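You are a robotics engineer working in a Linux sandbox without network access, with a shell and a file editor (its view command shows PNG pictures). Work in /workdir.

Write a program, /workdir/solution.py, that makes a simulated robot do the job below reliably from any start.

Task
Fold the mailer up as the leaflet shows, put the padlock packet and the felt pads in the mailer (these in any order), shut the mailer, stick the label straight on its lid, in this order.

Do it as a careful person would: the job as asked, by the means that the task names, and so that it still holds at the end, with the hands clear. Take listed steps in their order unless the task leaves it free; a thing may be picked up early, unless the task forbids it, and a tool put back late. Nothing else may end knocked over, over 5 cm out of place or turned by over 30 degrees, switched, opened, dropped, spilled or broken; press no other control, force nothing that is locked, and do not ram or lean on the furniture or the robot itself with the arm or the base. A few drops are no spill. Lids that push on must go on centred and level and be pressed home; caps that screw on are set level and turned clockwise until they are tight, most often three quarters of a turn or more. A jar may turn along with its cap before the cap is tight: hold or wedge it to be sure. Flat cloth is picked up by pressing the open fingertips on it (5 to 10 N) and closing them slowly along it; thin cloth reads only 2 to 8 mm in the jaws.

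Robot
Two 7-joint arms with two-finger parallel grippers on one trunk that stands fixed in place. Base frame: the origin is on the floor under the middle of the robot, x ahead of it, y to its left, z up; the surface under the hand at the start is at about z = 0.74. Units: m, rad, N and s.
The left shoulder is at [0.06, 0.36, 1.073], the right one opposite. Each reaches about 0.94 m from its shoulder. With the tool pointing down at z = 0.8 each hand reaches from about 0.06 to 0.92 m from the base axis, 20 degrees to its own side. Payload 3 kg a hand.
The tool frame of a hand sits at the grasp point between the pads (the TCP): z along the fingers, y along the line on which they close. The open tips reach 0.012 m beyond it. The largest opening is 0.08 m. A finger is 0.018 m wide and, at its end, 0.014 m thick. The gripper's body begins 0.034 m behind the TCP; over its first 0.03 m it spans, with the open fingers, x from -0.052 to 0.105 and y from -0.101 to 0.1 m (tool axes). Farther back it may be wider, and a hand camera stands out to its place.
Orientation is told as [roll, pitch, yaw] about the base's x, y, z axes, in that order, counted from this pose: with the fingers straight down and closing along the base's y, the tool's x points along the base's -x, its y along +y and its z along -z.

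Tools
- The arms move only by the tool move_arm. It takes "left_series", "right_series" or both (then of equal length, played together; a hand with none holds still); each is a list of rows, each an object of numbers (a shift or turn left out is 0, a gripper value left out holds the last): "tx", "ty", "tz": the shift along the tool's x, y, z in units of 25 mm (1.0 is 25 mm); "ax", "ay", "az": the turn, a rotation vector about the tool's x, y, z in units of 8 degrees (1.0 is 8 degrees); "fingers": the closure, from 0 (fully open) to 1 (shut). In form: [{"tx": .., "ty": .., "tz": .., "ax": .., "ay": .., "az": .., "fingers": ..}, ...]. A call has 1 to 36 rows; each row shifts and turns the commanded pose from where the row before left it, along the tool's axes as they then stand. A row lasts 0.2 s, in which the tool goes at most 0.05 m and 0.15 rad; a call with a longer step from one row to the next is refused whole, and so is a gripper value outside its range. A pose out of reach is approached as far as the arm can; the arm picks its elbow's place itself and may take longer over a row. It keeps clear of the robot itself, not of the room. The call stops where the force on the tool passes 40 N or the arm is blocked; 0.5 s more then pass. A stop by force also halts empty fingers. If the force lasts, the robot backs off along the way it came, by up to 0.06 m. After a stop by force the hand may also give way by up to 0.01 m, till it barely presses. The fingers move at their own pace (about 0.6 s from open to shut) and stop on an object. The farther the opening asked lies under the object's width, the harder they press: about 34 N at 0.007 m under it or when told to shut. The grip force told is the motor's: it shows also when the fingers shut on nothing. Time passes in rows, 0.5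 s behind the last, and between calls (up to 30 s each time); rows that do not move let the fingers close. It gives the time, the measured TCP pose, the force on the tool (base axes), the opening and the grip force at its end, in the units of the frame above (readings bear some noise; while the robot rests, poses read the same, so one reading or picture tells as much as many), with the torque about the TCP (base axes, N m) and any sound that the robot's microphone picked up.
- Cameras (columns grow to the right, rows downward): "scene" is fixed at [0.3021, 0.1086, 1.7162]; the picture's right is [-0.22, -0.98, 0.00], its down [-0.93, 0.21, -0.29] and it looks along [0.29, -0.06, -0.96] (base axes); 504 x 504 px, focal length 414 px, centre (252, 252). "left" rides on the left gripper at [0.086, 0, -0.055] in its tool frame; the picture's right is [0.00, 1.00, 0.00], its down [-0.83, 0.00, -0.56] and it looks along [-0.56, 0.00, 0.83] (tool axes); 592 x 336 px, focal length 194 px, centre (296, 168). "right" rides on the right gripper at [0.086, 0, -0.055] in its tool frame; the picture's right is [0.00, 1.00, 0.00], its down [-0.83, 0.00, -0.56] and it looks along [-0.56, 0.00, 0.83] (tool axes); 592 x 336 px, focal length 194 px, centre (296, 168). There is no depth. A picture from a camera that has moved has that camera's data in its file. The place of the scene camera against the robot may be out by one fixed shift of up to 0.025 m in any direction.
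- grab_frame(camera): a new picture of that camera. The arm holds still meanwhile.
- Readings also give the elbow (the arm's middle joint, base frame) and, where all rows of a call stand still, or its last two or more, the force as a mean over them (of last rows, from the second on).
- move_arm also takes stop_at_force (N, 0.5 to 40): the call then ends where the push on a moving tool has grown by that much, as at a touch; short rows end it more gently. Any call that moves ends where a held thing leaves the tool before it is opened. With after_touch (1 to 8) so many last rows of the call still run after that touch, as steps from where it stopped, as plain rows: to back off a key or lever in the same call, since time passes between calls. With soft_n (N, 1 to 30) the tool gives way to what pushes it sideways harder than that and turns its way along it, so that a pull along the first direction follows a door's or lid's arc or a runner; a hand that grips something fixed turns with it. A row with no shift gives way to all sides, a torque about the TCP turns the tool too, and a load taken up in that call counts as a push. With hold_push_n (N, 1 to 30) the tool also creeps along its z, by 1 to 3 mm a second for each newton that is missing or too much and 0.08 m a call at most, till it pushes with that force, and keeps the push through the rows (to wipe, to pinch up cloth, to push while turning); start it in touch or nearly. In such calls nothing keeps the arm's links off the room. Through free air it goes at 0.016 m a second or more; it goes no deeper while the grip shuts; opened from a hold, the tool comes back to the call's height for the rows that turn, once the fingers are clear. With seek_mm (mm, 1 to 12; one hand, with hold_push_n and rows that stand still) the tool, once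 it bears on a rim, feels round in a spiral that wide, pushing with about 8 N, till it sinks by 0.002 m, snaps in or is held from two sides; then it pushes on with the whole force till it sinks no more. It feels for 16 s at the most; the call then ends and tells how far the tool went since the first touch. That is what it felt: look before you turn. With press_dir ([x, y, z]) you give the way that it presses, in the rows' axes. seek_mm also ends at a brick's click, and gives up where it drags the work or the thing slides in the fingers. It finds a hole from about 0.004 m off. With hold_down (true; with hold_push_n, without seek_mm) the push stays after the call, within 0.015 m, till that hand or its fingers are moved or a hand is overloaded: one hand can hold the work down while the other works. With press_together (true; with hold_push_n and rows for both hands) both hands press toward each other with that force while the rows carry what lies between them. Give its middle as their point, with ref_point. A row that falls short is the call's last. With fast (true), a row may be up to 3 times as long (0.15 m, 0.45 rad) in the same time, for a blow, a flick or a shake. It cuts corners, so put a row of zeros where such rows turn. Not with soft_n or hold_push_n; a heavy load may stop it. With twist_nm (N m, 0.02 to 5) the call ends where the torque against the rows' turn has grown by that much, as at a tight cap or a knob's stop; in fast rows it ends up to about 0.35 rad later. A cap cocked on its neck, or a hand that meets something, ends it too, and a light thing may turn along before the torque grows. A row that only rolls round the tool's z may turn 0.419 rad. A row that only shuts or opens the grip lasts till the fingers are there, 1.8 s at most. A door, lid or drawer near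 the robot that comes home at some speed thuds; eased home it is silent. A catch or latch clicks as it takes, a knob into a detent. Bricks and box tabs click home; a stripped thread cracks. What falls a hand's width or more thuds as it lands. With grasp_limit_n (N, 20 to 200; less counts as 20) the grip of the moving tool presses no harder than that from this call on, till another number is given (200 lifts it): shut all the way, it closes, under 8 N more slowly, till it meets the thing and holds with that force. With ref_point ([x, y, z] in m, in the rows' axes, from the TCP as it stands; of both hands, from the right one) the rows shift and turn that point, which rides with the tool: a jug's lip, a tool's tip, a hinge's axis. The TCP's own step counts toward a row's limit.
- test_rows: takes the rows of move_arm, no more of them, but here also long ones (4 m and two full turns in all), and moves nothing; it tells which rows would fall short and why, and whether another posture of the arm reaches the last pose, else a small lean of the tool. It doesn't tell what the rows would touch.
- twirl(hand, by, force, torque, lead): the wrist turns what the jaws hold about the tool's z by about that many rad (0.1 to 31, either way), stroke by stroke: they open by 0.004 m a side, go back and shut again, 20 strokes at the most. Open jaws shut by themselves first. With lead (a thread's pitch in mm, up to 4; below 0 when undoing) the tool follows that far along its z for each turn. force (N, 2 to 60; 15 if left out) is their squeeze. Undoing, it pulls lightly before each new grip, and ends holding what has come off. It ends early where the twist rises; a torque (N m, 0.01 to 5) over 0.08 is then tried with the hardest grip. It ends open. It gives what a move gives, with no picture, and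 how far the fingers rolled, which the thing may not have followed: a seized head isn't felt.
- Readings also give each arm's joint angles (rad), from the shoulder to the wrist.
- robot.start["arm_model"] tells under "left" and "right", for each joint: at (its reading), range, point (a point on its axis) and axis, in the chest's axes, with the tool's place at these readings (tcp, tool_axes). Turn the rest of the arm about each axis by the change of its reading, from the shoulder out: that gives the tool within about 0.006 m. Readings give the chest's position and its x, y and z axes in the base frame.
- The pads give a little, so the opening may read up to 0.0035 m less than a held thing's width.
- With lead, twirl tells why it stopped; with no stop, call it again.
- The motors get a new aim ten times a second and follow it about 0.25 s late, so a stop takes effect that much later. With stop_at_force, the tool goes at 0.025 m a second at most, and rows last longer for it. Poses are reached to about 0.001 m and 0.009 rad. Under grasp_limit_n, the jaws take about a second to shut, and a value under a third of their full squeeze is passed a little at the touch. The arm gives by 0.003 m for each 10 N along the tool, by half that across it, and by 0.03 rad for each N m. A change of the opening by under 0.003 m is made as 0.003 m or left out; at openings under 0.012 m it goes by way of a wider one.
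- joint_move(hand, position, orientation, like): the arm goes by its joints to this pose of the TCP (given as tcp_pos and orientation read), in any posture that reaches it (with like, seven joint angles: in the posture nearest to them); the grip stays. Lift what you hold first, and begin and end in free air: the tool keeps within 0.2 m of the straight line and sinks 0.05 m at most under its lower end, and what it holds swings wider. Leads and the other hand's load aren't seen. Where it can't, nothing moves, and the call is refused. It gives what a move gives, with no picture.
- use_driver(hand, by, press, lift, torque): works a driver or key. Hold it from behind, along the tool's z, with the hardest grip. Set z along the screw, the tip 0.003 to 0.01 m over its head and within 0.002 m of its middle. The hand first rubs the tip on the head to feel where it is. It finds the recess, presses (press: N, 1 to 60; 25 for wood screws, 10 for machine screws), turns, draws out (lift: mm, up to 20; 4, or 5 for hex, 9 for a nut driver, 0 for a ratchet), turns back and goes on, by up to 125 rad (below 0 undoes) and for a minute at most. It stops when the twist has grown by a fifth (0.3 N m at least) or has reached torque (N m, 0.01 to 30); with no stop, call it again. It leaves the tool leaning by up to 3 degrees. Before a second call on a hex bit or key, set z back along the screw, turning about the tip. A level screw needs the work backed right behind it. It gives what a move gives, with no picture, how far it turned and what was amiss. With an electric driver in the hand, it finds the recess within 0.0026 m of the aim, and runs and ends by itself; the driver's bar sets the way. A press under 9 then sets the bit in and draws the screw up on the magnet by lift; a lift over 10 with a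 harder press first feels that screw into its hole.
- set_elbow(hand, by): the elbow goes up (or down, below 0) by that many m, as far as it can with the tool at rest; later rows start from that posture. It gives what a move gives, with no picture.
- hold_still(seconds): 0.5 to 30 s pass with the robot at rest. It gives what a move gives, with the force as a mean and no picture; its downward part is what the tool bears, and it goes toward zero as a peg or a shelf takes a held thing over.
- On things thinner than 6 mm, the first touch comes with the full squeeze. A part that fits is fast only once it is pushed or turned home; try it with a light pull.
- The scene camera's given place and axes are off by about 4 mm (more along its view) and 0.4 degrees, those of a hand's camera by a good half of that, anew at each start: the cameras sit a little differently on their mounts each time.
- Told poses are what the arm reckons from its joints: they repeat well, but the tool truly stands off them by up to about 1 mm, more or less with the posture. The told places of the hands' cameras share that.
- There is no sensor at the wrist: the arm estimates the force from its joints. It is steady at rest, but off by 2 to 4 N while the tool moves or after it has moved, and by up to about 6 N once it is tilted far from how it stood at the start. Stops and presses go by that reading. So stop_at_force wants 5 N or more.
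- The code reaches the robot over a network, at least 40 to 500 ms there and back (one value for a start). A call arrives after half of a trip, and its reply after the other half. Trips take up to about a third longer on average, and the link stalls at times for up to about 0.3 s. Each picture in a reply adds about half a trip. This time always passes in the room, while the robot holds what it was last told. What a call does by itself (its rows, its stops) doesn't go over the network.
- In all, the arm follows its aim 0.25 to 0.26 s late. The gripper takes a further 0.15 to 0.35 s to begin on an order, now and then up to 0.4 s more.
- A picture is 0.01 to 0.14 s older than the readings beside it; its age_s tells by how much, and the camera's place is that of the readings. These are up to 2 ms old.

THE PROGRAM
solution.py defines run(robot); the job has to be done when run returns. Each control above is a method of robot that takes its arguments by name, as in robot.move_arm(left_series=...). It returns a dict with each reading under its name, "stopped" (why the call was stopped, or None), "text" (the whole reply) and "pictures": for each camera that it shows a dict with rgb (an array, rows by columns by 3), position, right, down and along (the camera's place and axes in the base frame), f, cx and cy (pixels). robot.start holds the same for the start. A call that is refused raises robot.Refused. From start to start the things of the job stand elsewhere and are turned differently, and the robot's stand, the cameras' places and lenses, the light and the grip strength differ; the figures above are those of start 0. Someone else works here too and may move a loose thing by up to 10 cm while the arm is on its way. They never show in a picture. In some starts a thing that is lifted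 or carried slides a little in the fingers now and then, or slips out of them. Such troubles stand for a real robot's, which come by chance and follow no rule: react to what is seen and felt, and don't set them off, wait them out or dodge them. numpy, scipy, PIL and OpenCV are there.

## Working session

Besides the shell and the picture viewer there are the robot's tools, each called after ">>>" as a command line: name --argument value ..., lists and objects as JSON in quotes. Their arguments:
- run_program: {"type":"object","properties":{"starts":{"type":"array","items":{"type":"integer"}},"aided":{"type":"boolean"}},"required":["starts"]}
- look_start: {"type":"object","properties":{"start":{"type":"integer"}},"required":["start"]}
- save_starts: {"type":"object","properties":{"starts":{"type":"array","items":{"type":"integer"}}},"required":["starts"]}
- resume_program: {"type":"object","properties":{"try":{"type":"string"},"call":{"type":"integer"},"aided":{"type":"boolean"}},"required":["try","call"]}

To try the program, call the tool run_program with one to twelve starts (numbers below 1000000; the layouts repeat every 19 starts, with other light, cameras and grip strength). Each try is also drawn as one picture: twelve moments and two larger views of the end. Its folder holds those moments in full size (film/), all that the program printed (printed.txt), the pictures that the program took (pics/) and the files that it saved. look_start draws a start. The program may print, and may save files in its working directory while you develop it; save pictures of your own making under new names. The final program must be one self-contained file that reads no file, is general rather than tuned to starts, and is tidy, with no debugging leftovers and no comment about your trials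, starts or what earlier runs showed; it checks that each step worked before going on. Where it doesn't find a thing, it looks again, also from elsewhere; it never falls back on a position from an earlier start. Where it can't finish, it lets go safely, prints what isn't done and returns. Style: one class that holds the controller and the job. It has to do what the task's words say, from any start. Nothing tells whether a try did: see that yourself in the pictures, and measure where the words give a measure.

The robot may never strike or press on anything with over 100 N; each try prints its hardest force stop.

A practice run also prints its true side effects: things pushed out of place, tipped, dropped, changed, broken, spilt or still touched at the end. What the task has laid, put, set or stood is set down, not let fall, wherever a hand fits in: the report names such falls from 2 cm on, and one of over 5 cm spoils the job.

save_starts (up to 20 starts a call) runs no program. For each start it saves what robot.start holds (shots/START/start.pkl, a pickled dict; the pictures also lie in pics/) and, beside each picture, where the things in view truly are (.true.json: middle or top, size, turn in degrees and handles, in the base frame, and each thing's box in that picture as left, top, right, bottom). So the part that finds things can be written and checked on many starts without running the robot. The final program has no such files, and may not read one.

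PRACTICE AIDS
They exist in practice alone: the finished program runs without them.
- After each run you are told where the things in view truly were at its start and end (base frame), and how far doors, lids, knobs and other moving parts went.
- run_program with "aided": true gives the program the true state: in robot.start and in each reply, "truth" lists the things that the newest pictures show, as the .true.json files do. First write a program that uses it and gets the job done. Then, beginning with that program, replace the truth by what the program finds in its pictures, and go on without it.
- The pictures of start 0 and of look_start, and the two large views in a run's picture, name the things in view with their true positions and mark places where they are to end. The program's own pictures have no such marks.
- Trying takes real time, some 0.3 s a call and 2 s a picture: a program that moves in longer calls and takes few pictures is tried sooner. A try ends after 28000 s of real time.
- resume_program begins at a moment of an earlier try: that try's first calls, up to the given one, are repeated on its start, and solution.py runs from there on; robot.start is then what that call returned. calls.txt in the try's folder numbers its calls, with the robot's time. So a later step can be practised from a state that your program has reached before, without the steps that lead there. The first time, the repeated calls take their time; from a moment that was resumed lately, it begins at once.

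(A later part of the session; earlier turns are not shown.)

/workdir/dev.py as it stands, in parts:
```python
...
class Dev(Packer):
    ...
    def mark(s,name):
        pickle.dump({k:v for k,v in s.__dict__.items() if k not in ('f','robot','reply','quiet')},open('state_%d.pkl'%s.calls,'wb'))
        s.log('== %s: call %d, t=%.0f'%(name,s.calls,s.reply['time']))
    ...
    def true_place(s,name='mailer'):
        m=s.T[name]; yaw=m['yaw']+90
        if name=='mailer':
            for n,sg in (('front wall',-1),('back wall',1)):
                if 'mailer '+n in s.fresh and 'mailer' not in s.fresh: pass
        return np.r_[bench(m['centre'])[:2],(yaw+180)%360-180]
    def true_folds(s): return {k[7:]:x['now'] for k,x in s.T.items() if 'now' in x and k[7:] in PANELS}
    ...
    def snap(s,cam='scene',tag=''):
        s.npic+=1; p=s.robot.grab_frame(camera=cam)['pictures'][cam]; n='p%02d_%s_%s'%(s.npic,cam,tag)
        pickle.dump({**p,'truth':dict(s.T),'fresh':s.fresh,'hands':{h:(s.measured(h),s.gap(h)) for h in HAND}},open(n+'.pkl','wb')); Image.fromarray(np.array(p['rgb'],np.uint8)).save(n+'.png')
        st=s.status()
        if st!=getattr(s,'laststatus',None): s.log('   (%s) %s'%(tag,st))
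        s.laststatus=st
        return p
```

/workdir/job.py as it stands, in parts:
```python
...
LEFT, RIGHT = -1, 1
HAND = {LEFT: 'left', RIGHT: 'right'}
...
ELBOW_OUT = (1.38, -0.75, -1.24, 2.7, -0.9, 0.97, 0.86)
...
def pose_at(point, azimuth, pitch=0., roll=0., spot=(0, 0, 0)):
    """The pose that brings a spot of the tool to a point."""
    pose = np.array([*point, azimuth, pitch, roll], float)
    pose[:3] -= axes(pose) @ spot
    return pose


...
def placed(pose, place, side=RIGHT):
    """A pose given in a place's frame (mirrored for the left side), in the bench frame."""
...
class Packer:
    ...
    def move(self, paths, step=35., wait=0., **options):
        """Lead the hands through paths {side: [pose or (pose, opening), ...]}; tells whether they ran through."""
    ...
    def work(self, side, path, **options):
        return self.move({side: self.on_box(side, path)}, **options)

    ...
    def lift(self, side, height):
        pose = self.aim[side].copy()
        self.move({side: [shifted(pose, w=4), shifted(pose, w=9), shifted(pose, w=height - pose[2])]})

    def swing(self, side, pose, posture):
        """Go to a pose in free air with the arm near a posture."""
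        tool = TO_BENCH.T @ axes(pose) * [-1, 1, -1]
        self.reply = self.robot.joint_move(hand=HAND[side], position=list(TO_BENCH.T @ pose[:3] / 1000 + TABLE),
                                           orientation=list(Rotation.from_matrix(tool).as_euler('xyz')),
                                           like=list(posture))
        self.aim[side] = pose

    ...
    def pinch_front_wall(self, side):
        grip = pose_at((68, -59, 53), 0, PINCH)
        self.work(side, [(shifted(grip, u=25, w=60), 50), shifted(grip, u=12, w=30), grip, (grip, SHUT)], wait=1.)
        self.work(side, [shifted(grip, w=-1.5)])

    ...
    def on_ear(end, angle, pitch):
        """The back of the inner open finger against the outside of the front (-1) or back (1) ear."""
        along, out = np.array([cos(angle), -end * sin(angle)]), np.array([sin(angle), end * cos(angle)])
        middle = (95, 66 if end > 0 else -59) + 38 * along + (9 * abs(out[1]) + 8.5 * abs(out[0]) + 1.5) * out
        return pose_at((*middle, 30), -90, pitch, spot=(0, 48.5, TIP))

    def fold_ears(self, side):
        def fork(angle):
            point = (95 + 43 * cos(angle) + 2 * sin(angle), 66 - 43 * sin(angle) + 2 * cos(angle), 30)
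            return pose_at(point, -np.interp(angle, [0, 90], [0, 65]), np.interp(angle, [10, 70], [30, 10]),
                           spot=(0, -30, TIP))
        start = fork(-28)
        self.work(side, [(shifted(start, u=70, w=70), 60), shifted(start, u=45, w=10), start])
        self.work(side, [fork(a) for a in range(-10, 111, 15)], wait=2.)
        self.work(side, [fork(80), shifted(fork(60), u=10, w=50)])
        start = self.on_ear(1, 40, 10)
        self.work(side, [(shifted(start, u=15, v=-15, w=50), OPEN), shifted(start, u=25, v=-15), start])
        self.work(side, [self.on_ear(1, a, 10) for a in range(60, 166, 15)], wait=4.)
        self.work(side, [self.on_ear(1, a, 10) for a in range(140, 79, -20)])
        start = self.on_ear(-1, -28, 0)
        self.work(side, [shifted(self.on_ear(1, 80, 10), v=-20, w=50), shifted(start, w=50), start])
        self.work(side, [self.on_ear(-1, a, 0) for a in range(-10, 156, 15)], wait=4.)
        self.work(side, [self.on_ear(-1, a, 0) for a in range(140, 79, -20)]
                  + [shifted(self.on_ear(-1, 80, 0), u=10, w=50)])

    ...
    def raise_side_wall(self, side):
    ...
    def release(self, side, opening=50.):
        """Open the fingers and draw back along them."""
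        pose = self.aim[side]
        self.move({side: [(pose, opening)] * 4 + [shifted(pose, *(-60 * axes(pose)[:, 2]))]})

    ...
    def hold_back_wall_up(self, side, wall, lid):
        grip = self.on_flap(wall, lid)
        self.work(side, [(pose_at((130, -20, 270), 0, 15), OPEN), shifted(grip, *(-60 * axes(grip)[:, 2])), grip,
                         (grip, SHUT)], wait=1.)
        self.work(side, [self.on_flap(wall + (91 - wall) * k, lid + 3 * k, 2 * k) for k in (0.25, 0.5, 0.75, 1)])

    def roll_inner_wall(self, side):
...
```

```bash
cd /workdir; cat dev.py; echo ------; cat solution.py; echo ------; cat show; echo -----; cat kin.py; echo ----; cat fake.py
```

```text
"""development harness: truth, logging, clearances, resume"""
import sys,pickle,os,json,itertools
sys.path.insert(0,'/workdir')
import numpy as np, cv2
from PIL import Image
import job
from job import *
SHORT={'front wall':'FW','back wall':'BW','lid':'LID','tuck flap':'TF','base':'base'}
for S,s_ in (('left','l'),('right','r')):
    for a,b in (('front ear','FE'),('back ear','BE'),('outer wall','OW'),('wall top','WT'),('inner wall','IW'),('lid wing','WG')): SHORT[S+' '+a]=s_+b
def boxpts(x,y,z,d=5):
    g=[np.linspace(a,b,max(2,int(abs(b-a)/d)+1)) for a,b in (x,y,z)]
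    P=np.array(list(itertools.product(*g)))
    return P[np.any([(P[:,i]==g[i][0])|(P[:,i]==g[i][-1]) for i in range(3)],0)]
def cyl(r,z):
    return np.array([(r*cos(a),r*sin(a),zz) for a in range(0,360,10) for zz in np.arange(z[0],z[1]+1,8)])
FIX={'body':np.r_[boxpts((-21,21),(-100,100),(-50,-34)),boxpts((-29,29),(-100,100),(-100,-55))],'block':boxpts((-52,-28),(-18,18),(-83,-45)),
     'stalk':boxpts((30,75),(-10,10),(-78,-62)),'cam':boxpts((75,112),(-21,21),(-80,-47)),'link7':cyl(46,(-230,-105))}
def hand_parts(pose,gap):
    F=np.array([(x,gap/2+t*np.interp(z,[-34,-23,5,12.4],[24,24,14,13.5]),z) for x in (-9,-3,3,9) for t in (0,.5,1) for z in np.linspace(-34,12.4,17)])
    R=axes(pose)
    return {k:P@R.T+pose[:3] for k,P in {**FIX,'f+':F,'f-':F*[1,-1,1]}.items()}
def poly_dist(P,poly):
    poly=np.array(poly,float); a=poly; b=np.roll(poly,-1,0); e=b-a
    t=np.clip(((P[:,None,:2]-a)*e).sum(2)/(e*e).sum(1),0,1)
    d=np.linalg.norm(P[:,None,:2]-a-t[...,None]*e,axis=2).min(1)
    cr=e[:,0]*(P[:,None,1]-a[:,1])-e[:,1]*(P[:,None,0]-a[:,0])
    d[(cr>=0).all(1)|(cr<=0).all(1)]=0
    return np.hypot(d,np.maximum(abs(P[:,2]-1.5)-1.5,0))
def clearance(pose,gap,frames,lim=4):
    out=[]
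    for k,P in hand_parts(pose,gap).items():
        if P[:,2].min()<lim: out.append('%s/table %.0f'%(k,P[:,2].min()))
        for n,(R,t) in frames.items():
            d=poly_dist((P-t)@R,PANELS[n][3]).min()
            if d<lim: out.append('%s/%s %.0f'%(k,SHORT[n],d))
    return out
def hands_apart(a,ga,b,gb):
    from scipy.spatial import cKDTree
    A=hand_parts(a,ga);B=hand_parts(b,gb); T={k:cKDTree(P) for k,P in B.items()}
    return min((T[kb].query(P)[0].min(),ka,kb) for ka,P in A.items() for kb in B)
def arm_points(model,chest,q):
    """joint origins and axes in the bench frame"""
    R=np.eye(3);t=np.zeros(3);out=[]
    for P,A,at,qq in zip(model['point'],model['axis'],model['at'],q):
        p=R@P+t; a=R@A; out.append((TO_BENCH@(p+chest-TABLE)*1000,TO_BENCH@a))
        Q=turn(a/np.linalg.norm(a),np.degrees(qq-at)); R=Q@R; t=Q@(t-p)+p
    return out
def arm_spheres(model,chest,q,pose,gap):
    J=arm_points(model,chest,q); S=[]
    def cap(n,a,b,r): S.extend((n,*(a+(b-a)*t),r) for t in np.linspace(0,1,8))
    el,a4=J[3]; wr,a6=J[5]; a5=J[4][1]*np.sign(J[4][1]@(wr-el)); z=axes(pose)[:,2]
    cap('elbow',el-60*a4,el+60*a4,60); cap('upper',J[1][0],J[2][0],60); cap('fore',wr-330*a5,wr-200*a5,58)
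    cap('plate',wr-200*a5-50*a6,wr-85*a6,38); cap('l6',wr-80*a6,wr+20*a6,50); cap('l7',pose[:3]-125*z,pose[:3]-270*z,46)
    for k,P in hand_parts(pose,gap).items():
        if k!='link7': S.extend((k,*p,0) for p in P[::7])
    return [x[0] for x in S],np.array([x[1:] for x in S])
def arms_apart(A,B):
    D=np.linalg.norm(A[1][:,None,:3]-B[1][None,:,:3],axis=2)-A[1][:,None,3]-B[1][None,:,3]
    i,j=np.unravel_index(D.argmin(),D.shape); return D.min(),A[0][i],B[0][j]
def relative(pose,place):
    c,s=cos(place[2]),sin(place[2]); d=pose[:2]-place[:2]
    return np.r_[c*d[0]+s*d[1],-s*d[0]+c*d[1],pose[2],pose[3]-place[2],pose[4:]]
def bench(p): return TO_BENCH@(np.array(p)-TABLE)*1000
class Tap:
    def __init__(s,robot,dev): s.qf=open('calls.pkl','wb'); pickle.dump(('start',{},{a:b for a,b in robot.start.items() if a not in ('pictures','truth')}),s.qf); s.r=robot; s.d=dev; s.start=robot.start; s.Refused=robot.Refused
    def __getattr__(s,k):
        def call(**kw):
            rep=getattr(s.r,k)(**kw); s.d.calls+=1; s.d.note(rep)
            pickle.dump((k,kw,{a:b for a,b in rep.items() if a not in ('pictures','truth')}),s.qf); s.qf.flush(); return rep
        return call
class Dev(Packer):
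    KEEP=None
    def __init__(s,robot,resume=None,edge=None):
        s.f=open('log.txt','w'); s.T={}; s.calls=0; s.npic=0; s.fresh=set(); s.quiet=False; s.model=robot.start.get('arm_model')
        super().__init__(Tap(robot,s)); s.edge=edge
        if resume:
            d=pickle.load(open('/workdir/runs/%s/state_%d.pkl'%resume,'rb')); s.__dict__.update(d); s.npic=0
        s.note(robot.start)
    def mark(s,name):
        pickle.dump({k:v for k,v in s.__dict__.items() if k not in ('f','robot','reply','quiet')},open('state_%d.pkl'%s.calls,'wb'))
        s.log('== %s: call %d, t=%.0f'%(name,s.calls,s.reply['time']))
    def log(s,*a): print(*a,file=s.f,flush=True)
    def note(s,rep):
        t=rep.get('truth')
        if t is not None:
            t=t.get('things',[]) if isinstance(t,dict) else t
            s.fresh={x['name'] for x in t}
            for x in t: s.T[x['name']]=x
    def true_place(s,name='mailer'):
        m=s.T[name]; yaw=m['yaw']+90
        if name=='mailer':
            for n,sg in (('front wall',-1),('back wall',1)):
                if 'mailer '+n in s.fresh and 'mailer' not in s.fresh: pass
        return np.r_[bench(m['centre'])[:2],(yaw+180)%360-180]
    def true_folds(s): return {k[7:]:x['now'] for k,x in s.T.items() if 'now' in x and k[7:] in PANELS}
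    def true_frames(s):
        fr=panel_frames(s.true_place(),s.true_folds())
        return fr
    def status(s):
        if 'mailer' not in s.T: return ''
        o=' '.join('%s%s=%.0f'%('' if 'mailer '+k in s.fresh else '~',SHORT[k],a) for k,a in s.true_folds().items() if abs(a)>1.5)
        m=s.T['mailer']; ref=s.box if s.box is not None else np.zeros(3)
        r=relative(np.r_[bench(m['centre']),s.true_place()[2],0,0],ref)
        return o+' %sbox[%.0f %.0f %.0f|%.0f] t%s'%('' if 'mailer' in s.fresh else '~',*r[:4],m['tilt'])
    def move(s,paths,tag='',**kw):
        ok=super().move(paths,**kw)
        if s.quiet and ok: return ok
        t='%5.1f %s'%(s.reply['time'],tag or sys._getframe(2 if sys._getframe(1).f_code.co_name=='work' else 1).f_lineno)
        ref=s.box if s.box is not None else np.zeros(3)
        for h in paths:
            m=s.measured(h); e=m-s.aim[h]
            t+=' %s[%.0f %.0f %.0f]'%(HAND[h][0].upper(),*relative(m,ref)[:3])
            if abs(e).max()>1.5: t+=' e[%.0f %.0f %.0f|%.0f]'%(*e[:3],abs(e[3:]).max())
            if np.linalg.norm(s.force(h))>4: t+=' F[%.0f %.0f %.0f]'%tuple(s.force(h))
            if 0.5<s.gap(h)<78.5: t+=' g%.1f'%s.gap(h)+('/%.0fN'%s.reply[HAND[h]+'_grip_force'] if s.reply[HAND[h]+'_grip_force']>2 else '')
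            if 'mailer' in s.T and s.T['mailer']['tilt']<3:
                c=clearance(m,s.gap(h),s.true_frames(),2.5)
                if c: t+=' {'+', '.join(c)+'}'
        d=arms_apart(*[arm_spheres(s.model[HAND[h]],np.array(s.reply['chest position']),s.reply[HAND[h]+'_joint angles'],s.measured(h),s.gap(h)) for h in HAND])
        if d[0]<50: t+=' ARMS %.0f %s/%s'%d
        for h in paths:
            q=np.array(s.reply[HAND[h]+'_joint angles']); r=np.array(s.model[HAND[h]]['range']); m=np.minimum(q-r[:,0],r[:,1]-q)
            if m.min()<0.15: t+=' LIM %s q%d=%.2f'%(HAND[h][0],m.argmin()+1,q[m.argmin()])
        if s.reply['stopped']: t+=' STOP '+str(s.reply['stopped'])[:110]
        for l in s.reply['text'].split('\n'):
            k=l.split(':')[0]
            if not (k.startswith(('left_','right_','chest','time','stop')) or 'joints allow' in k): t+=' | '+l[:160]
        st=s.status()
        if st!=getattr(s,'laststatus',None): t+='\n        '+st
        s.laststatus=st; s.log(t); return ok
    def snap(s,cam='scene',tag=''):
        s.npic+=1; p=s.robot.grab_frame(camera=cam)['pictures'][cam]; n='p%02d_%s_%s'%(s.npic,cam,tag)
        pickle.dump({**p,'truth':dict(s.T),'fresh':s.fresh,'hands':{h:(s.measured(h),s.gap(h)) for h in HAND}},open(n+'.pkl','wb')); Image.fromarray(np.array(p['rgb'],np.uint8)).save(n+'.png')
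        st=s.status()
        if st!=getattr(s,'laststatus',None): s.log('   (%s) %s'%(tag,st))
        s.laststatus=st
        return p
------
import sys; sys.path.insert(0,'/workdir')
from dev import *
def run(robot):
    c=Dev(robot,resume=('020_start14',29))
    c.fold_front_wall(); c.snap()
    c.mark('front wall')
------
#!/bin/bash
# show [cols] [scale] : log and picture sheet of the newest run
R=$(ls -dt /workdir/runs/*/ | head -1); echo $R; cat $R/log.txt
fs=$(ls $R/p[0-9]*.png 2>/dev/null); [ -n "$fs" ] && python3 /workdir/sheet.py /workdir/v/a.png ${1:-3} ${2:-0.8} $fs
-----
"""offline arm model"""
import pickle,numpy as np
from scipy.spatial.transform import Rotation as Rot
from job import TO_BENCH,TABLE,axes
ST=pickle.load(open('/workdir/shots/14/start.pkl','rb')); MODEL=ST['arm_model']; CHEST=np.array(ST['chest position'])
def rod(a,t):
    K=np.array([[0,-a[2],a[1]],[a[2],0,-a[0]],[-a[1],a[0],0]]); return np.eye(3)+np.sin(t)*K+(1-np.cos(t))*K@K
def fk(h,q):
    m=MODEL[h]; R=np.eye(3); t=np.zeros(3); P=[];A=[]
    for p,a,at,qq in zip(m['point'],m['axis'],m['at'],q):
        p=R@p+t; a=R@a; a=a/np.linalg.norm(a); P.append(p+CHEST);A.append(a)
        Q=rod(a,qq-at); R=Q@R; t=Q@(t-p)+p
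    x=R@m['tcp']+t+CHEST; T=R@np.array(m['tool_axes']).T
    P=np.array(P);A=np.array(A)
    return x,T,np.r_[np.cross(A,x-P).T,A.T],P,A
def target(pose): return TO_BENCH.T@pose[:3]/1000+TABLE,TO_BENCH.T@axes(pose)
def err(h,q,x,T):
    x0,T0,J,_,_=fk(h,q); return np.r_[x-x0,Rot.from_matrix(T@T0.T).as_rotvec()],J
def ik(h,q,x,T,W=None,pull=None,it=30):
    q=np.array(q,float); r=np.array(MODEL[h]['range'])
    for i in range(it):
        e,J=err(h,q,x,T)
        if np.abs(e).max()<2e-5 and i>0: break
        w=np.ones(7) if W is None else W.copy()
        for k in range(3):
            Jw=J*w; d=w*(Jw.T@np.linalg.solve(Jw@Jw.T+1e-5*np.eye(6),e))
            if pull is not None and i==0:
                n=np.linalg.svd(J)[2][-1]; d=d+n*(n@pull(q))
            hit=((q+d<r[:,0])|(q+d>r[:,1]))&(w>0)
            if not hit.any(): break
            w[hit]=0
        d*=min(1,0.3/np.abs(d).max()); q=np.clip(q+d,r[:,0],r[:,1])
    return q,err(h,q,x,T)[0]
def calls(run):
    f=open('/workdir/runs/%s/calls.pkl'%run,'rb'); out=[]
    while True:
        try: out.append(pickle.load(f))
        except EOFError: return out
def manifold(h,pose,q0):
    x,T=target(pose); r=np.array(MODEL[h]['range']); out=[]
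    big=dict(MODEL[h]); keep=MODEL[h]['range']; MODEL[h]['range']=[[-9,9]]*7
    q,e=ik(h,q0,x,T,it=200); last=None
    for i in range(400):
        n=np.linalg.svd(fk(h,q)[2])[2][-1]
        if last is not None and n@last<0: n=-n
        last=n; q,e=ik(h,q+0.06*n,x,T); w=(q-r.mean(1)+np.pi)%(2*np.pi)-np.pi+r.mean(1)
        out.append(w)
    MODEL[h]['range']=keep
    return np.array(out)
----
"""kinematics-only stand-in for the robot"""
from kin import *
import dev
from job import *
class Refused(Exception): pass
class Fake:
    Refused=Refused
    def __init__(s,q=None):
        s.q={h:np.array(q[h] if q else ST[h+'_joint angles'],float) for h in ('left','right')}; s.g={'left':.08,'right':.08}; s.t=0; s.cmd={}
        for h in s.q: s.cmd[h]=fk(h,s.q[h])[:2]
        s.start={**s.rep(),'arm_model':MODEL}; s.reset()
    def reset(s): s.worst={'left':(9,0),'right':(9,0),'arms':(999,),'short':0,'jump':0}
    def rep(s,text=''):
        r={'time':s.t,'stopped':None,'text':text,'chest position':CHEST}
        for h,q in s.q.items():
            x,T,*_=fk(h,q); r[h+'_tcp_pos']=x; r[h+'_orientation']=Rot.from_matrix(T*[-1,1,-1]).as_euler('xyz'); r[h+'_ft_force']=np.zeros(3); r[h+'_finger_gap']=s.g[h]; r[h+'_joint angles']=q.copy()
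        return r
    def pose(s,h):
        x,T,*_=fk(h,s.q[h]); return np.r_[TO_BENCH@(x-TABLE)*1000,Rot.from_matrix(TO_BENCH@T*[1,-1,-1]).as_euler('ZYX',degrees=True)]
    def check(s):
        for h,q in s.q.items():
            r=np.array(MODEL[h]['range']); m=np.minimum(q-r[:,0],r[:,1]-q); s.worst[h]=min(s.worst[h],(m.min(),m.argmin()+1))
        s.worst['arms']=min(s.worst['arms'],dev.arms_apart(*[dev.arm_spheres(MODEL[h],CHEST,s.q[h],s.pose(h),s.g[h]*1000) for h in s.q]))
    def move_arm(s,**kw):
        n=max(len(kw.get(h+'_series',[])) for h in s.q)
        for i in range(n):
            for h in s.q:
                if h+'_series' not in kw: continue
                row=kw[h+'_series'][i]; x,T=s.cmd[h]
                x=x+T@np.array([row[a] for a in ('tx','ty','tz')])*.025; T=T@Rot.from_rotvec(np.radians(8)*np.array([row[a] for a in ('ax','ay','az')])).as_matrix()
                s.cmd[h]=x,T; q,e=ik(h,s.q[h],x,T,it=12); s.worst['jump']=max(s.worst['jump'],abs(q-s.q[h]).max()); s.q[h]=q
                s.worst['short']=max(s.worst['short'],np.linalg.norm(e[:3])*1000+np.linalg.norm(e[3:])*100)
                if 'fingers' in row: s.g[h]=.08*(1-row['fingers'])
            s.t+=.2
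            if i%2==0 or i==n-1: s.check()
        s.t+=.8
        return s.rep()
    def joint_move(s,hand,position,orientation,like):
        x=np.array(position); T=Rot.from_euler('xyz',orientation).as_matrix()*[-1,1,-1]; like=np.array(like); q=like.copy()
        for i in range(15): q,e=ik(hand,q,x,T,pull=lambda q:.7*(like-q))
        s.q[hand]=q; s.cmd[hand]=x,T; s.t+=3; return s.rep()
    def hold_still(s,seconds): s.t+=seconds; return s.rep()
    def summary(s):
        w=s.worst; o='L %.2f q%d R %.2f q%d'%(*w['left'],*w['right'])+' arms %.0f %s/%s'%w['arms']+(' SHORT %.0f'%w['short'] if w['short']>1 else '')+(' jump %.1f'%w['jump'] if w['jump']>.5 else ''); s.reset(); return o
import sys
class Dry(Packer):
    verbose=True
    def move(s,paths,**kw):
        ok=super().move(paths,**kw)
        if s.verbose: print('  ',sys._getframe(2 if sys._getframe(1).f_code.co_name=='work' else 1).f_lineno,s.robot.summary(),*[HAND[h][0]+str(s.robot.q[HAND[h]].round(2)) for h in paths])
        return ok
```

View /workdir/v/leaf.png

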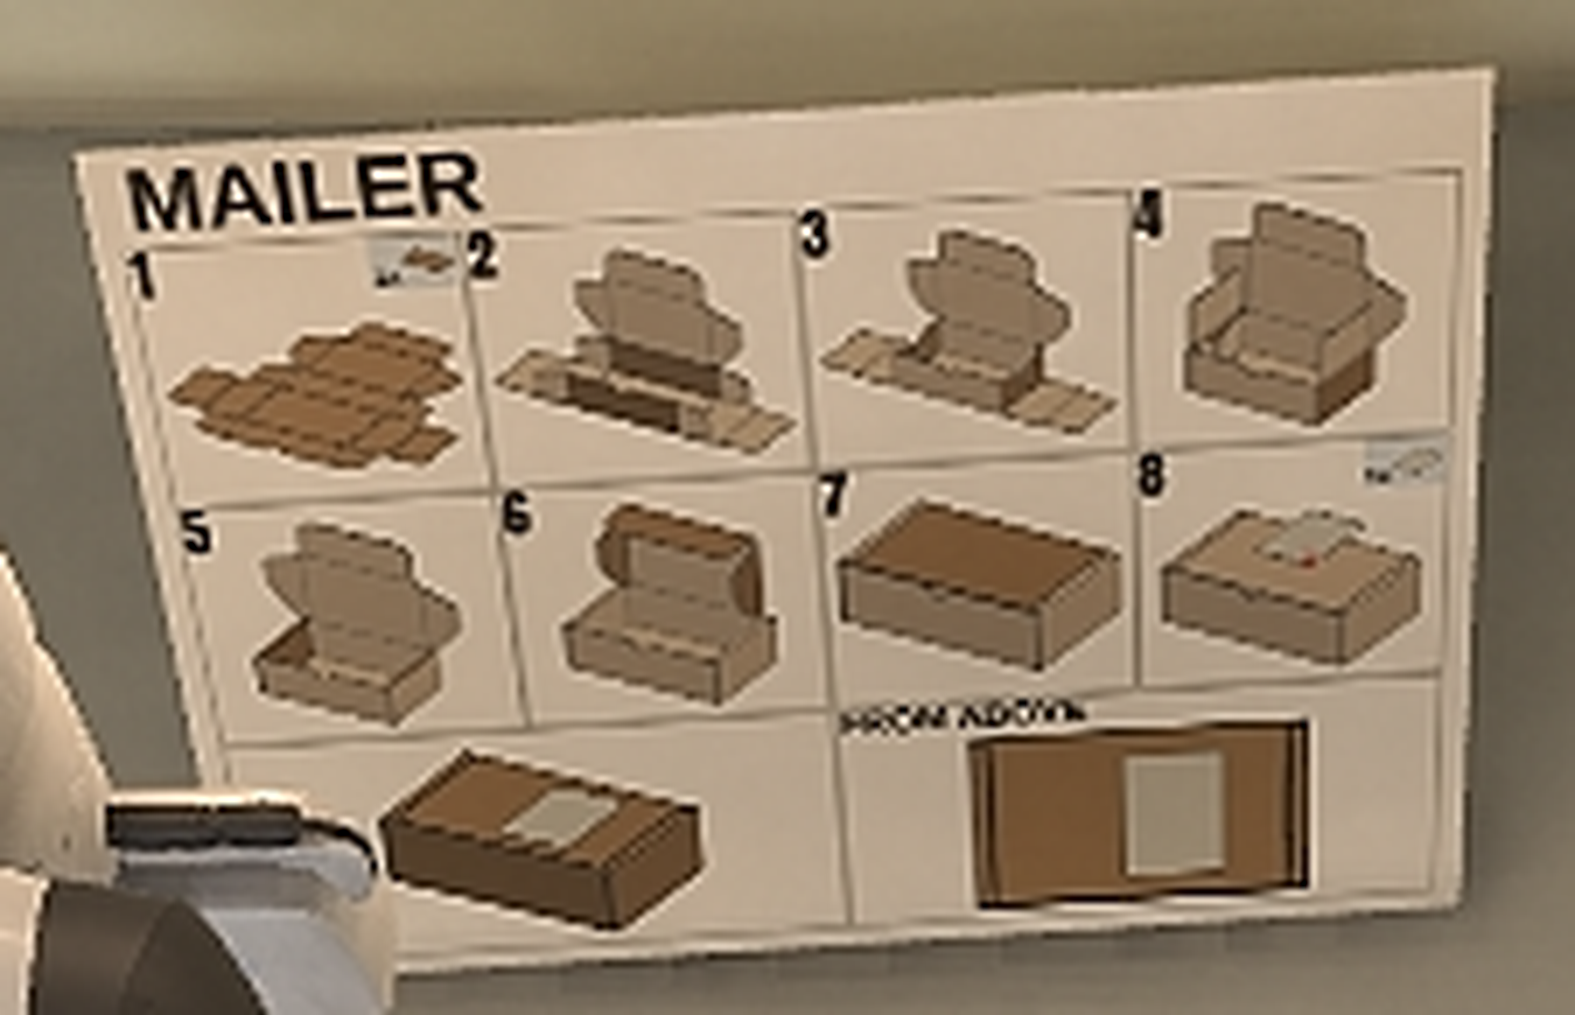

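View /workdir/v/blank.png

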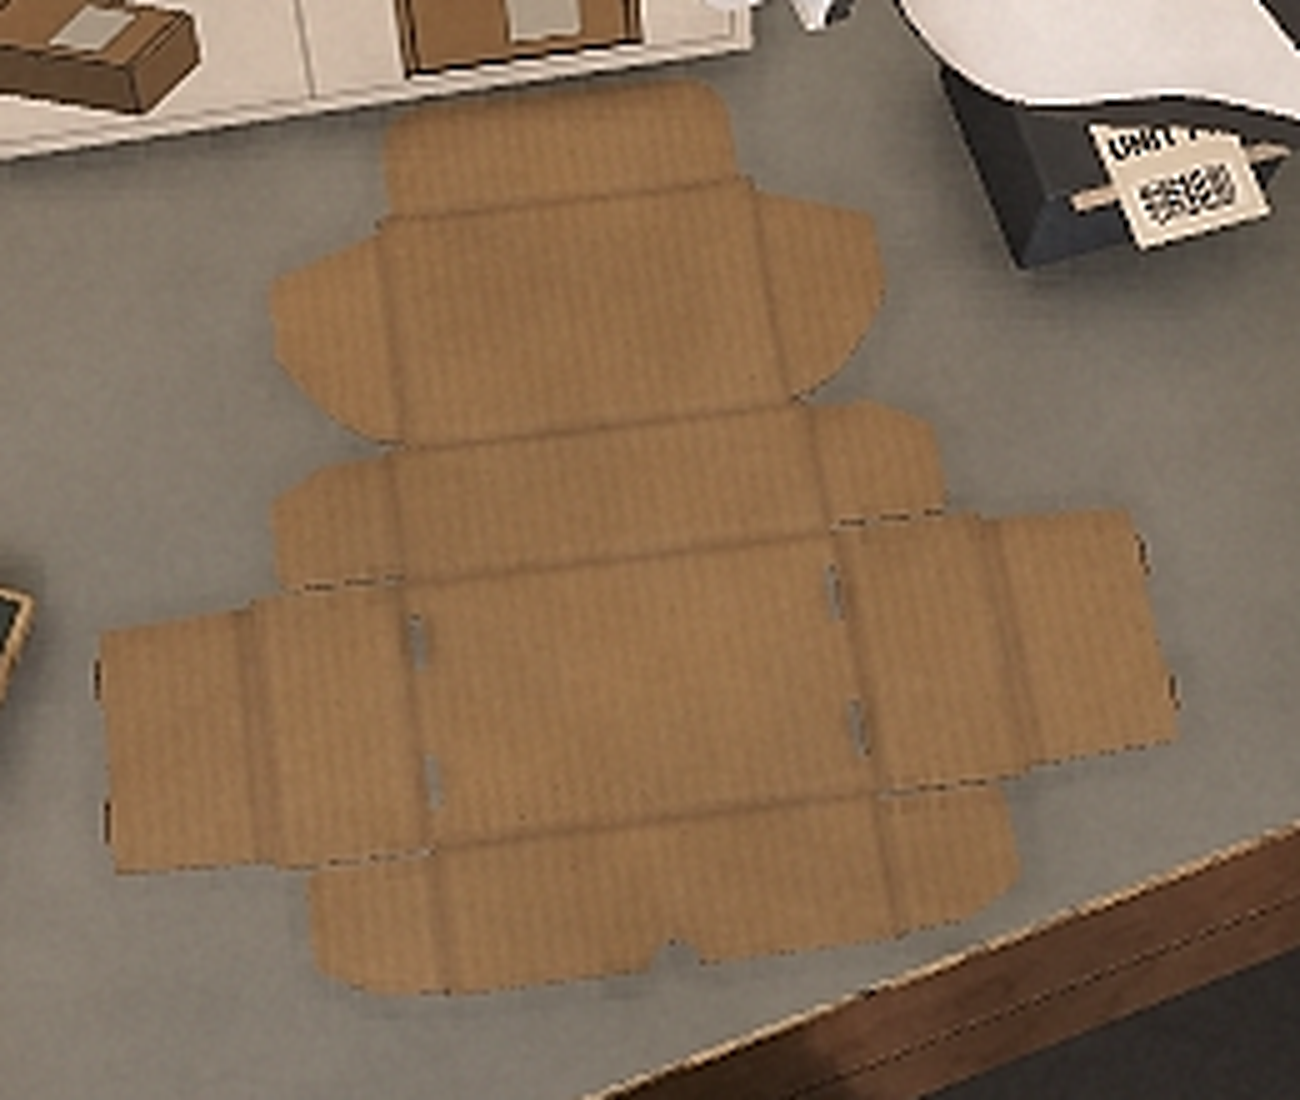

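```bash
cd /workdir; ls runs; ls runs/024_start14 | head -50; for r in 024 025 028 029; do echo "#### $r"; cat runs/${r}_start14/solution.py 2>/dev/null; cat runs/${r}_start14/log.txt | cut -c1-220; done
```

```text
002_start14
003_start14
004_start14
005_start14
006_start14
007_start14
008_start14
009_start14
010_start14
011_start14
012_start14
013_start14
014_start14
015_start14
016_start14
017_start14
018_start14
019_start14
020_start14
021_start14
022_start14
023_start14
023_start8
024_start14
025_start14
026_start14
027_start14
028_start14
029_start14
calls.pkl
calls.txt
film
film.png
log.txt
p01_scene_.pkl
p01_scene_.png
p02_scene_.pkl
p02_scene_.png
p03_scene_.pkl
p03_scene_.png
p04_scene_.pkl
p04_scene_.png
p05_right_.pkl
p05_right_.png
p06_left_.pkl
p06_left_.png
pics
printed.txt
solution.py
state_62.pkl
state_70.pkl
state_81.pkl
#### 024
import sys; sys.path.insert(0,'/workdir')
from dev import *
def run(robot):
    c=Dev(robot,resume=('022_start14',55))
    a=c.aim[LEFT]; c.move({LEFT:[(a,50),(a,50),(a,50),shifted(a,u=-25,w=60),shifted(a,u=-80,w=100)],RIGHT:[shifted(c.aim[RIGHT],u=40,v=30,w=100)]})
    for s in HAND: c.swing(s,placed(np.array([280,430,200,-90,0,0.]),(0,0,0),s),ELBOW_OUT)
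    c.snap(); c.box=c.true_place()
    c.pinch_front_wall(LEFT); c.snap()
    c.mark('pinched')
    c.raise_side_wall(RIGHT); c.snap()
    c.mark('raised')
    c.roll_inner_wall(RIGHT); c.snap(); c.snap('right'); c.snap('left')
    c.mark('rolled')
143.7 5 L[-69 -58 52] g50.0 R[185 -13 125] ARMS 38 l6/l6 LIM r q6=-0.57 | right hand out of reach, approached as far as the arm can: row 2 (row 2: joint 5, 6 at its end (1 is at the shoulder); short by 0.02 m and 0.0 rad
        lBE=-10 rBE=89 lFE=-13 rFE=90 BW=72 FW=86 ~LID=-15 box[-2 1 1|0] t0
   () ~lBE=-10 rBE=89 ~lFE=-13 rFE=90 ~BW=72 ~FW=86 LID=-15 box[-2 1 1|0] t0
161.1 272 L[-68 -59 53] g2.8 {f+/FW 0, f-/FW 0}
        lBE=-10 rBE=89 lFE=-13 rFE=90 BW=72 FW=90 LID=-15 box[0 0 2|0] t0
162.1 273 L[-68 -59 53] F[-4 -1 2] g2.8 {f+/FW 0, f-/FW 0}
        lBE=-10 rBE=89 lFE=-13 rFE=90 BW=72 FW=90 LID=-15 box[0 0 1|0] t0
== pinched: call 62, t=162
168.8 317 L[-76 -59 58] g2.8 R[271 -22 110] LIM r q4=2.91
        lOW=7 lBE=-8 ~rBE=89 lFE=-12 rFE=90 BW=72 FW=91 LID=-15 box[-2 -0 18|0] t8
170.5 319 R[218 -22 60] {f+/rIW 1, f-/rIW 1}
        lOW=2 lBE=-7 rBE=89 rWT=12 rIW=11 lFE=-12 rFE=90 rOW=12 BW=72 FW=89 ~LID=-15 box[-9 -1 6|0] t2
172.1 320 L[-69 -58 53] e[-1 1 2|1] F[-5 2 1] g2.8 {f+/FW 0, f-/FW 0} R[193 -22 94] F[4 2 0] {f+/rIW 0, f-/rIW 0}
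        lBE=-7 rBE=89 rWT=14 rIW=13 lFE=-12 rFE=90 rOW=34 BW=72 FW=90 ~LID=-15 box[-1 1 1|0] t0
174.0 322 R[113 -22 127] {f+/rIW 0, f-/rIW 0}
        lBE=-7 rBE=89 rWT=8 rIW=7 lFE=-12 rFE=90 rOW=83 BW=72 FW=90 ~LID=-15 box[-1 1 1|0] t0
175.7 323 R[72 -22 106] F[5 2 2] {f+/rIW 0, f-/rIW 0}
        lBE=-7 rBE=94 rWT=39 rIW=13 lFE=-12 rFE=90 rOW=90 BW=72 FW=90 ~LID=-15 box[-1 -0 2|0] t0
180.4 324 R[59 -22 72] F[2 4 7] {f+/rIW 0, f-/rIW 0}
        lBE=-7 rBE=95 rWT=42 rIW=74 lFE=-12 rFE=94 rOW=90 BW=72 FW=90 ~LID=-15 box[-1 -0 1|0] t0
182.4 325 R[142 -22 137]
        lBE=-7 rBE=89 rWT=28 rIW=40 lFE=-12 rFE=90 rOW=50 BW=72 FW=90 ~LID=-15 box[-1 -0 2|0] t0
== raised: call 70, t=182
186.5 330 R[190 -7 113]
189.6 331 R[98 -8 90] {f+/rIW 0} ARMS 41 block/body
        lBE=-7 rBE=89 rWT=38 rIW=50 lFE=-12 rFE=90 rOW=85 BW=72 FW=90 ~LID=-15 box[-1 -0 1|0] t0
191.7 332 R[82 -8 67] F[1 0 4] g70.0 {f+/rIW 0} ARMS 24 block/body
        lBE=-7 rBE=98 rWT=40 rIW=69 lFE=-12 rFE=90 rOW=90 BW=72 FW=90 ~LID=-15 box[-1 -0 1|0] t0
193.8 333 R[77 -7 49] e[-0 1 2|0] F[1 1 6] g50.0 {f+/rIW 0} ARMS 16 block/body
        lBE=-7 rBE=92 rWT=36 rIW=94 lFE=-12 rFE=90 rOW=90 BW=73 FW=90 ~LID=-15 box[-1 -0 1|0] t0
195.1 334 R[79 -8 44] e[-2 1 7|1] F[-3 -2 24] g42.8 {f+/rIW 0, f-/rOW 0, f-/rWT 1} ARMS 18 block/body
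        lBE=-7 rBE=89 rWT=32 rIW=105 lFE=-12 rFE=90 rOW=89 BW=73 FW=90 ~LID=-15 box[0 0 1|0] t0
196.7 335 R[82 -7 43] e[-6 1 6|1] F[-14 0 16] g40.0 {f+/rIW 0, f-/rOW 0, f-/rWT 0} ARMS 19 block/body
        lBE=-7 rBE=89 rWT=30 rIW=110 lFE=-12 rFE=90 rOW=89 BW=74 FW=89 ~LID=-15 box[2 0 1|0] t0
199.3 336 R[86 -8 42] e[-8 0 5|1] F[-20 -1 12] g37.4 {f+/rIW 0, f-/rOW 0, f-/rWT 1} ARMS 21 block/body
        lBE=-7 rBE=89 rWT=31 rIW=111 lFE=-12 rFE=90 rOW=89 BW=74 FW=89 ~LID=-15 box[5 -1 1|-1] t0
200.9 337 R[95 -8 103] g40.2 ARMS 45 block/body
        lBE=-7 rBE=87 rWT=28 rIW=63 lFE=-12 rFE=90 rOW=51 BW=74 FW=90 ~LID=-15 box[0 -1 1|0] t0
   () ~lBE=-7 rBE=87 rWT=28 rIW=63 lFE=-12 rFE=90 rOW=51 BW=74 FW=90 ~LID=-15 box[0 -1 1|0] t0
== rolled: call 81, t=201
#### 025
import sys; sys.path.insert(0,'/workdir')
from dev import *
def run(robot):
    c=Dev(robot,resume=('024_start14',70))
    c.release(LEFT)
    c.hold_back_wall_up(LEFT,72,-15); c.snap()
    c.mark('flap')
    c.roll_inner_wall(RIGHT); c.snap(); c.snap('right')
    c.release(LEFT,80); c.snap()
    c.mark('rolled')
185.9 330 L[-89 -59 108] g50.0
        lBE=-7 rBE=89 rWT=28 rIW=40 lFE=-12 rFE=90 rOW=50 ~BW=72 FW=86 ~LID=-15 box[-1 -0 1|0] t0
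191.7 341 L[-45 162 190] g2.8 {f+/TF 1, f-/TF 0} LIM l q1=2.80
        ~lBE=-7 rBE=89 rWT=28 rIW=40 ~lFE=-12 rFE=90 rOW=50 BW=72 FW=86 LID=-15 box[-1 -0 2|0] t0
193.2 343 L[-45 85 215] F[-0 -0 4] g2.8 {f+/TF 0, f-/TF 0}
        ~lBE=-7 rBE=89 rWT=28 rIW=40 ~lFE=-12 rFE=90 rOW=50 BW=91 FW=86 LID=-12 TF=2 box[0 0 2|0] t0
   () lBE=-7 rBE=89 rWT=28 rIW=40 ~lFE=-12 rFE=90 rOW=50 BW=91 FW=86 LID=-12 TF=2 box[0 0 2|0] t0
== flap: call 74, t=193
197.2 348 R[190 -8 112]
        lBE=-7 rBE=89 rWT=28 rIW=40 ~lFE=-12 rFE=90 rOW=50 BW=91 FW=86 LID=-12 TF=2 box[-0 1 2|0] t0
200.3 349 R[98 -8 91] {f+/rIW 0}
        lBE=-7 rBE=89 rWT=37 rIW=50 ~lFE=-12 rFE=90 rOW=86 BW=91 FW=86 LID=-12 TF=2 box[-1 1 2|0] t0
202.4 350 R[81 -8 67] g69.6 {f+/rIW 0}
        lBE=-7 rBE=90 rWT=48 rIW=61 ~lFE=-12 rFE=90 rOW=90 BW=92 FW=86 LID=-12 box[-0 1 2|0] t0
204.3 351 R[77 -8 48] g49.6 {f+/rIW 0, f-/rOW 2}
        lBE=-7 rBE=90 rWT=58 rIW=73 ~lFE=-12 rFE=90 rOW=90 BW=91 FW=86 LID=-12 box[-0 1 2|0] t0
205.7 352 R[81 -7 38] F[2 1 4] g41.8 {body/rWT 2, f+/rIW 0, f-/rOW 0, f-/rWT 0}
        lBE=-7 rBE=89 rWT=60 rIW=84 ~lFE=-12 rFE=90 rOW=87 BW=91 FW=86 LID=-12 box[-0 2 2|0] t0
207.3 353 R[88 -8 36] g26.4 {body/rWT 2, body/rIW 2, f+/rIW 0, f-/rOW 0, f-/rWT 1}
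        lBE=-7 rBE=90 rWT=59 rIW=100 ~lFE=-12 rFE=90 rOW=88 BW=91 FW=86 LID=-12 box[-0 1 2|0] t0
209.5 354 R[94 -8 36] g9.0 {body/rWT 2, body/rIW 2, f+/rWT 1, f+/rIW 0, f-/rOW 0, f-/rWT 2}
        lBE=-7 rBE=90 rWT=60 rIW=120 ~lFE=-12 rFE=90 rOW=90 BW=91 FW=86 LID=-12 box[-1 2 2|0] t0
210.8 355 R[95 -8 103] g40.0
        lBE=-7 rBE=89 rWT=32 rIW=64 ~lFE=-12 rFE=89 rOW=51 BW=90 FW=86 LID=-12 TF=2 box[2 -1 2|0] t1
   () lBE=-7 rBE=89 rWT=32 rIW=64 ~lFE=-12 rFE=89 rOW=51 BW=91 FW=86 LID=-12 TF=2 box[2 -1 2|0] t1
   () lBE=-7 rBE=89 rWT=32 rIW=64 ~lFE=-12 rFE=89 rOW=51 BW=91 FW=86 LID=-12 TF=2 box[2 -1 3|0] t1
214.1 330 L[-61 95 272]
        ~lBE=-7 rBE=89 rWT=32 rIW=64 lFE=-12 rFE=89 rOW=51 BW=81 FW=86 LID=-13 box[1 -2 1|1] t0
== rolled: call 86, t=214
#### 028
import sys; sys.path.insert(0,'/workdir')
from dev import *
def run(robot):
    c=Dev(robot,resume=('025_start14',74))
    c.roll_inner_wall(RIGHT); c.snap('right')
    c.release(LEFT,80); c.snap()
    c.mark('rolled')
197.0 348 R[190 -8 113]
        lBE=-7 rBE=89 rWT=28 rIW=40 ~lFE=-12 rFE=90 rOW=50 BW=91 ~FW=86 LID=-12 TF=2 box[-0 1 2|0] t0
200.1 349 R[98 -8 90] {f+/rIW 0}
        ~lBE=-7 rBE=89 rWT=38 rIW=50 ~lFE=-12 rFE=90 rOW=86 BW=92 FW=86 LID=-12 box[-0 1 2|0] t0
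202.3 350 R[82 -8 68] F[3 1 3] g69.6 {f+/rIW 0}
        ~lBE=-7 rBE=90 rWT=48 rIW=61 ~lFE=-12 rFE=90 rOW=90 BW=92 FW=86 LID=-12 box[-0 2 2|0] t0
204.2 351 R[77 -8 48] F[1 2 4] g49.6 {f+/rIW 0, f-/rOW 2}
        ~lBE=-7 rBE=90 rWT=58 rIW=73 ~lFE=-12 rFE=90 rOW=90 BW=91 FW=86 LID=-12 box[-0 2 2|0] t0
205.5 352 R[81 -8 38] g41.8 {f+/rIW 0, f-/rOW 0, f-/rWT 0}
        ~lBE=-7 rBE=89 rWT=61 rIW=84 ~lFE=-12 rFE=90 rOW=87 BW=91 FW=86 LID=-12 box[-0 2 1|0] t0
207.1 353 R[88 -8 36] g26.6 {body/rWT 2, body/rIW 1, f+/rIW 0, f-/rOW 0, f-/rWT 1}
        ~lBE=-7 rBE=90 rWT=59 rIW=100 ~lFE=-12 rFE=90 rOW=88 BW=91 FW=86 LID=-12 box[-0 2 2|0] t0
208.6 354 R[95 -8 36] g9.0/6N {body/rWT 2, body/rIW 2, f+/rWT 1, f+/rIW 0, f-/rOW 0, f-/rWT 2}
        ~lBE=-7 rBE=90 rWT=61 rIW=119 ~lFE=-12 rFE=90 rOW=90 BW=91 FW=86 LID=-11 box[-0 2 2|0] t1
209.8 355 R[95 -8 35] e[0 0 3|0] F[2 -0 8] g9.0/6N {body/rWT 1, body/rIW 1, f+/rWT 1, f+/rIW 0, f-/rOW 0, f-/rWT 1}
        ~lBE=-7 rBE=90 rWT=61 rIW=119 ~lFE=-12 rFE=90 rOW=90 BW=91 FW=86 LID=-11 box[-0 2 1|0] t0
210.7 356 R[95 -7 35] e[0 0 5|0] F[3 -2 15] g9.0/5N {body/rWT 1, body/rIW 1, f+/rWT 1, f+/rIW 0, f-/rOW 0, f-/rWT 1}
        ~lBE=-7 rBE=90 rWT=62 rIW=117 ~lFE=-12 rFE=90 rOW=90 BW=91 FW=86 LID=-11 box[-0 2 2|0] t0
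211.6 357 R[95 -7 34] e[0 1 8|1] F[5 -4 23] g9.4/6N {body/rWT 1, body/rIW 1, f+/rWT 1, f+/rIW 0, f-/rOW 0, f-/rWT 1}
        ~lBE=-7 rBE=90 rWT=68 rIW=112 ~lFE=-12 rFE=90 rOW=90 BW=91 FW=86 LID=-11 box[-0 2 2|0] t0
212.5 358 R[95 -7 34] e[0 1 10|1] F[6 -2 28] g9.6/6N {body/rWT 0, body/rIW 1, f+/rWT 1, f+/rIW 0, f-/rOW 0, f-/rWT 1}
        ~lBE=-7 rBE=90 rWT=69 rIW=111 ~lFE=-12 rFE=90 rOW=90 BW=91 FW=86 LID=-11 box[-0 2 2|0] t0
213.9 359 R[94 -7 34] e[-1 1 7|1] F[6 -3 24] g34.6 {body/rWT 0, body/rIW 1, f+/rIW 0}
        ~lBE=-7 rBE=90 rWT=70 rIW=94 ~lFE=-12 rFE=90 rOW=90 BW=91 FW=86 LID=-11 box[-0 2 1|0] t0
215.2 360 R[95 -8 102] g39.6
        ~lBE=-7 rBE=89 rWT=38 rIW=66 ~lFE=-12 rFE=89 rOW=52 BW=91 FW=86 LID=-12 TF=2 box[1 -1 2|0] t0
   () lBE=-7 rBE=89 rWT=38 rIW=66 ~lFE=-12 rFE=89 rOW=52 BW=91 FW=86 LID=-12 TF=2 box[1 -1 2|0] t0
218.1 330 L[-60 94 273]
        ~lBE=-7 rBE=89 rWT=38 rIW=66 lFE=-12 rFE=89 rOW=51 BW=81 FW=86 LID=-13 box[1 -1 1|0] t0
== rolled: call 90, t=218
#### 029
import sys; sys.path.insert(0,'/workdir')
from dev import *
def run(robot):
    c=Dev(robot,resume=('020_start14',29))
    c.fold_front_wall(); c.snap()
    c.mark('front wall')
 77.8 192 L[-32 -33 35]
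        lBE=-10 rBE=-10 BW=80 FW=39 LID=-14 box[-0 1 1|0] t0
 82.1 257 R[140 22 20] {stalk/rWG 0} L[-31 -134 100]
        ~lBE=-10 rBE=-10 BW=80 FW=39 LID=-14 box[-0 1 1|0] t0
 83.7 261 R[140 22 15] e[0 -0 5|0] F[3 -4 17] {stalk/rWG 1, f+/rIW 0, f-/base 0, f-/rOW 0}
 86.4 265 L[-31 -76 57] F[-3 -3 0] {f+/FW 0, f-/FW 0}
        ~lBE=-10 rBE=-10 BW=80 FW=83 ~LID=-14 box[-1 4 2|-1] t0
 88.0 266 L[-30 -39 50] F[-2 -5 1] {f+/FW 0, f-/FW 0} ARMS 38 body/body
        lBE=-10 rBE=-10 BW=80 FW=124 ~LID=-14 box[-2 6 1|-1] t0
 89.7 267 L[-30 -25 37] e[-0 -2 5|0] F[-5 -9 16] {f+/FW 0, f-/FW 0} ARMS 24 body/body
        lBE=-10 rBE=-10 lFE=-20 rFE=-20 BW=80 FW=145 ~LID=-14 box[-2 7 1|-2] t0
 90.8 268 L[-30 -24 35] e[-0 -2 6|0] F[-6 -9 20] {f+/FW 0, f-/FW 0} ARMS 22 body/body
        lBE=-10 rBE=-10 lFE=-30 rFE=-30 BW=80 FW=148 ~LID=-14 box[-2 7 1|-2] t0
 91.9 268 L[-30 -22 33] e[-0 -2 7|0] F[-7 -8 21] {f+/FW 0, f-/FW 0} ARMS 21 body/body
        lBE=-10 rBE=-10 lFE=-44 rFE=-44 BW=80 FW=152 ~LID=-14 box[-2 7 1|-2] t0
 93.0 268 L[-30 -21 31] e[0 -1 7|0] F[-5 -8 22] {body/lFE 0, f+/FW 0, f-/FW 0} ARMS 21 body/body
        lBE=-10 rBE=-10 lFE=-60 rFE=-65 BW=80 FW=157 ~LID=-14 box[-2 7 1|-2] t0
 94.1 268 L[-30 -20 30] e[0 -2 10|0] F[-6 -8 28] {body/lFE 0, f+/FW 0, f-/FW 0} ARMS 21 body/body
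        lBE=-10 rBE=-10 lFE=-60 rFE=-66 BW=80 FW=158 ~LID=-14 box[-2 7 1|-2] t0
101.7 269 L[-30 -20 30] e[0 -2 10|0] F[-6 -8 29] {body/lFE 0, f+/FW 0, f-/FW 0} ARMS 21 body/body
        lBE=-10 rBE=-10 lFE=-60 rFE=-67 BW=80 FW=158 ~LID=-14 box[-2 7 1|-2] t0
104.5 270 L[-30 -107 93]
        ~lBE=-10 rBE=-10 lFE=-33 rFE=-38 BW=80 FW=94 LID=-14 box[-2 7 1|-2] t0
   () lBE=-10 rBE=-10 lFE=-33 ~rFE=-38 BW=80 FW=94 LID=-14 box[-2 7 1|-2] t0
== front wall: call 43, t=104
```

```bash
cd /workdir; python3 - <<'E'
import re
s=open('job.py').read()
s=s.replace("start = self.on_ear(-1, -28, 0)","start = self.on_ear(-1, -50, 0)").replace("[self.on_ear(-1, a, 0) for a in range(-10, 156, 15)]","[self.on_ear(-1, a, 0) for a in range(-40, 156, 15)]")
open('job.py','w').write(s)
E
cat > solution.py <<'E'
import sys; sys.path.insert(0,'/workdir')
from dev import *
def run(robot):
    c=Dev(robot,resume=('029_start14',43))
    c.quiet=True
    c.lift(RIGHT,30); c.work(RIGHT,[pose_at((220,0,120),90,0)]); 
    c.move({RIGHT:[np.array([280,430,200,0,0,0.])],LEFT:[np.array([-250,330,200,-90,0,0.])]})
    for s in HAND: c.swing(s,placed(np.array([280,430,200,-90,0,0.]),(0,0,0),s),ELBOW_OUT)
    c.snap(); c.box=c.true_place(); c.quiet=False
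    c.pinch_front_wall(LEFT); c.snap()
    c.mark('pinched')
    c.fold_ears(RIGHT); c.snap()
    c.mark('ears')
    c.raise_side_wall(RIGHT); c.snap()
    c.mark('raised')
    c.release(LEFT)
    f=c.true_folds()
    c.hold_back_wall_up(LEFT,f['back wall'],f['lid']); c.snap()
    c.mark('flap')
    c.roll_inner_wall(RIGHT); c.snap(); c.snap('right')
    c.mark('rolled')
E
```

```text
(no output)
```

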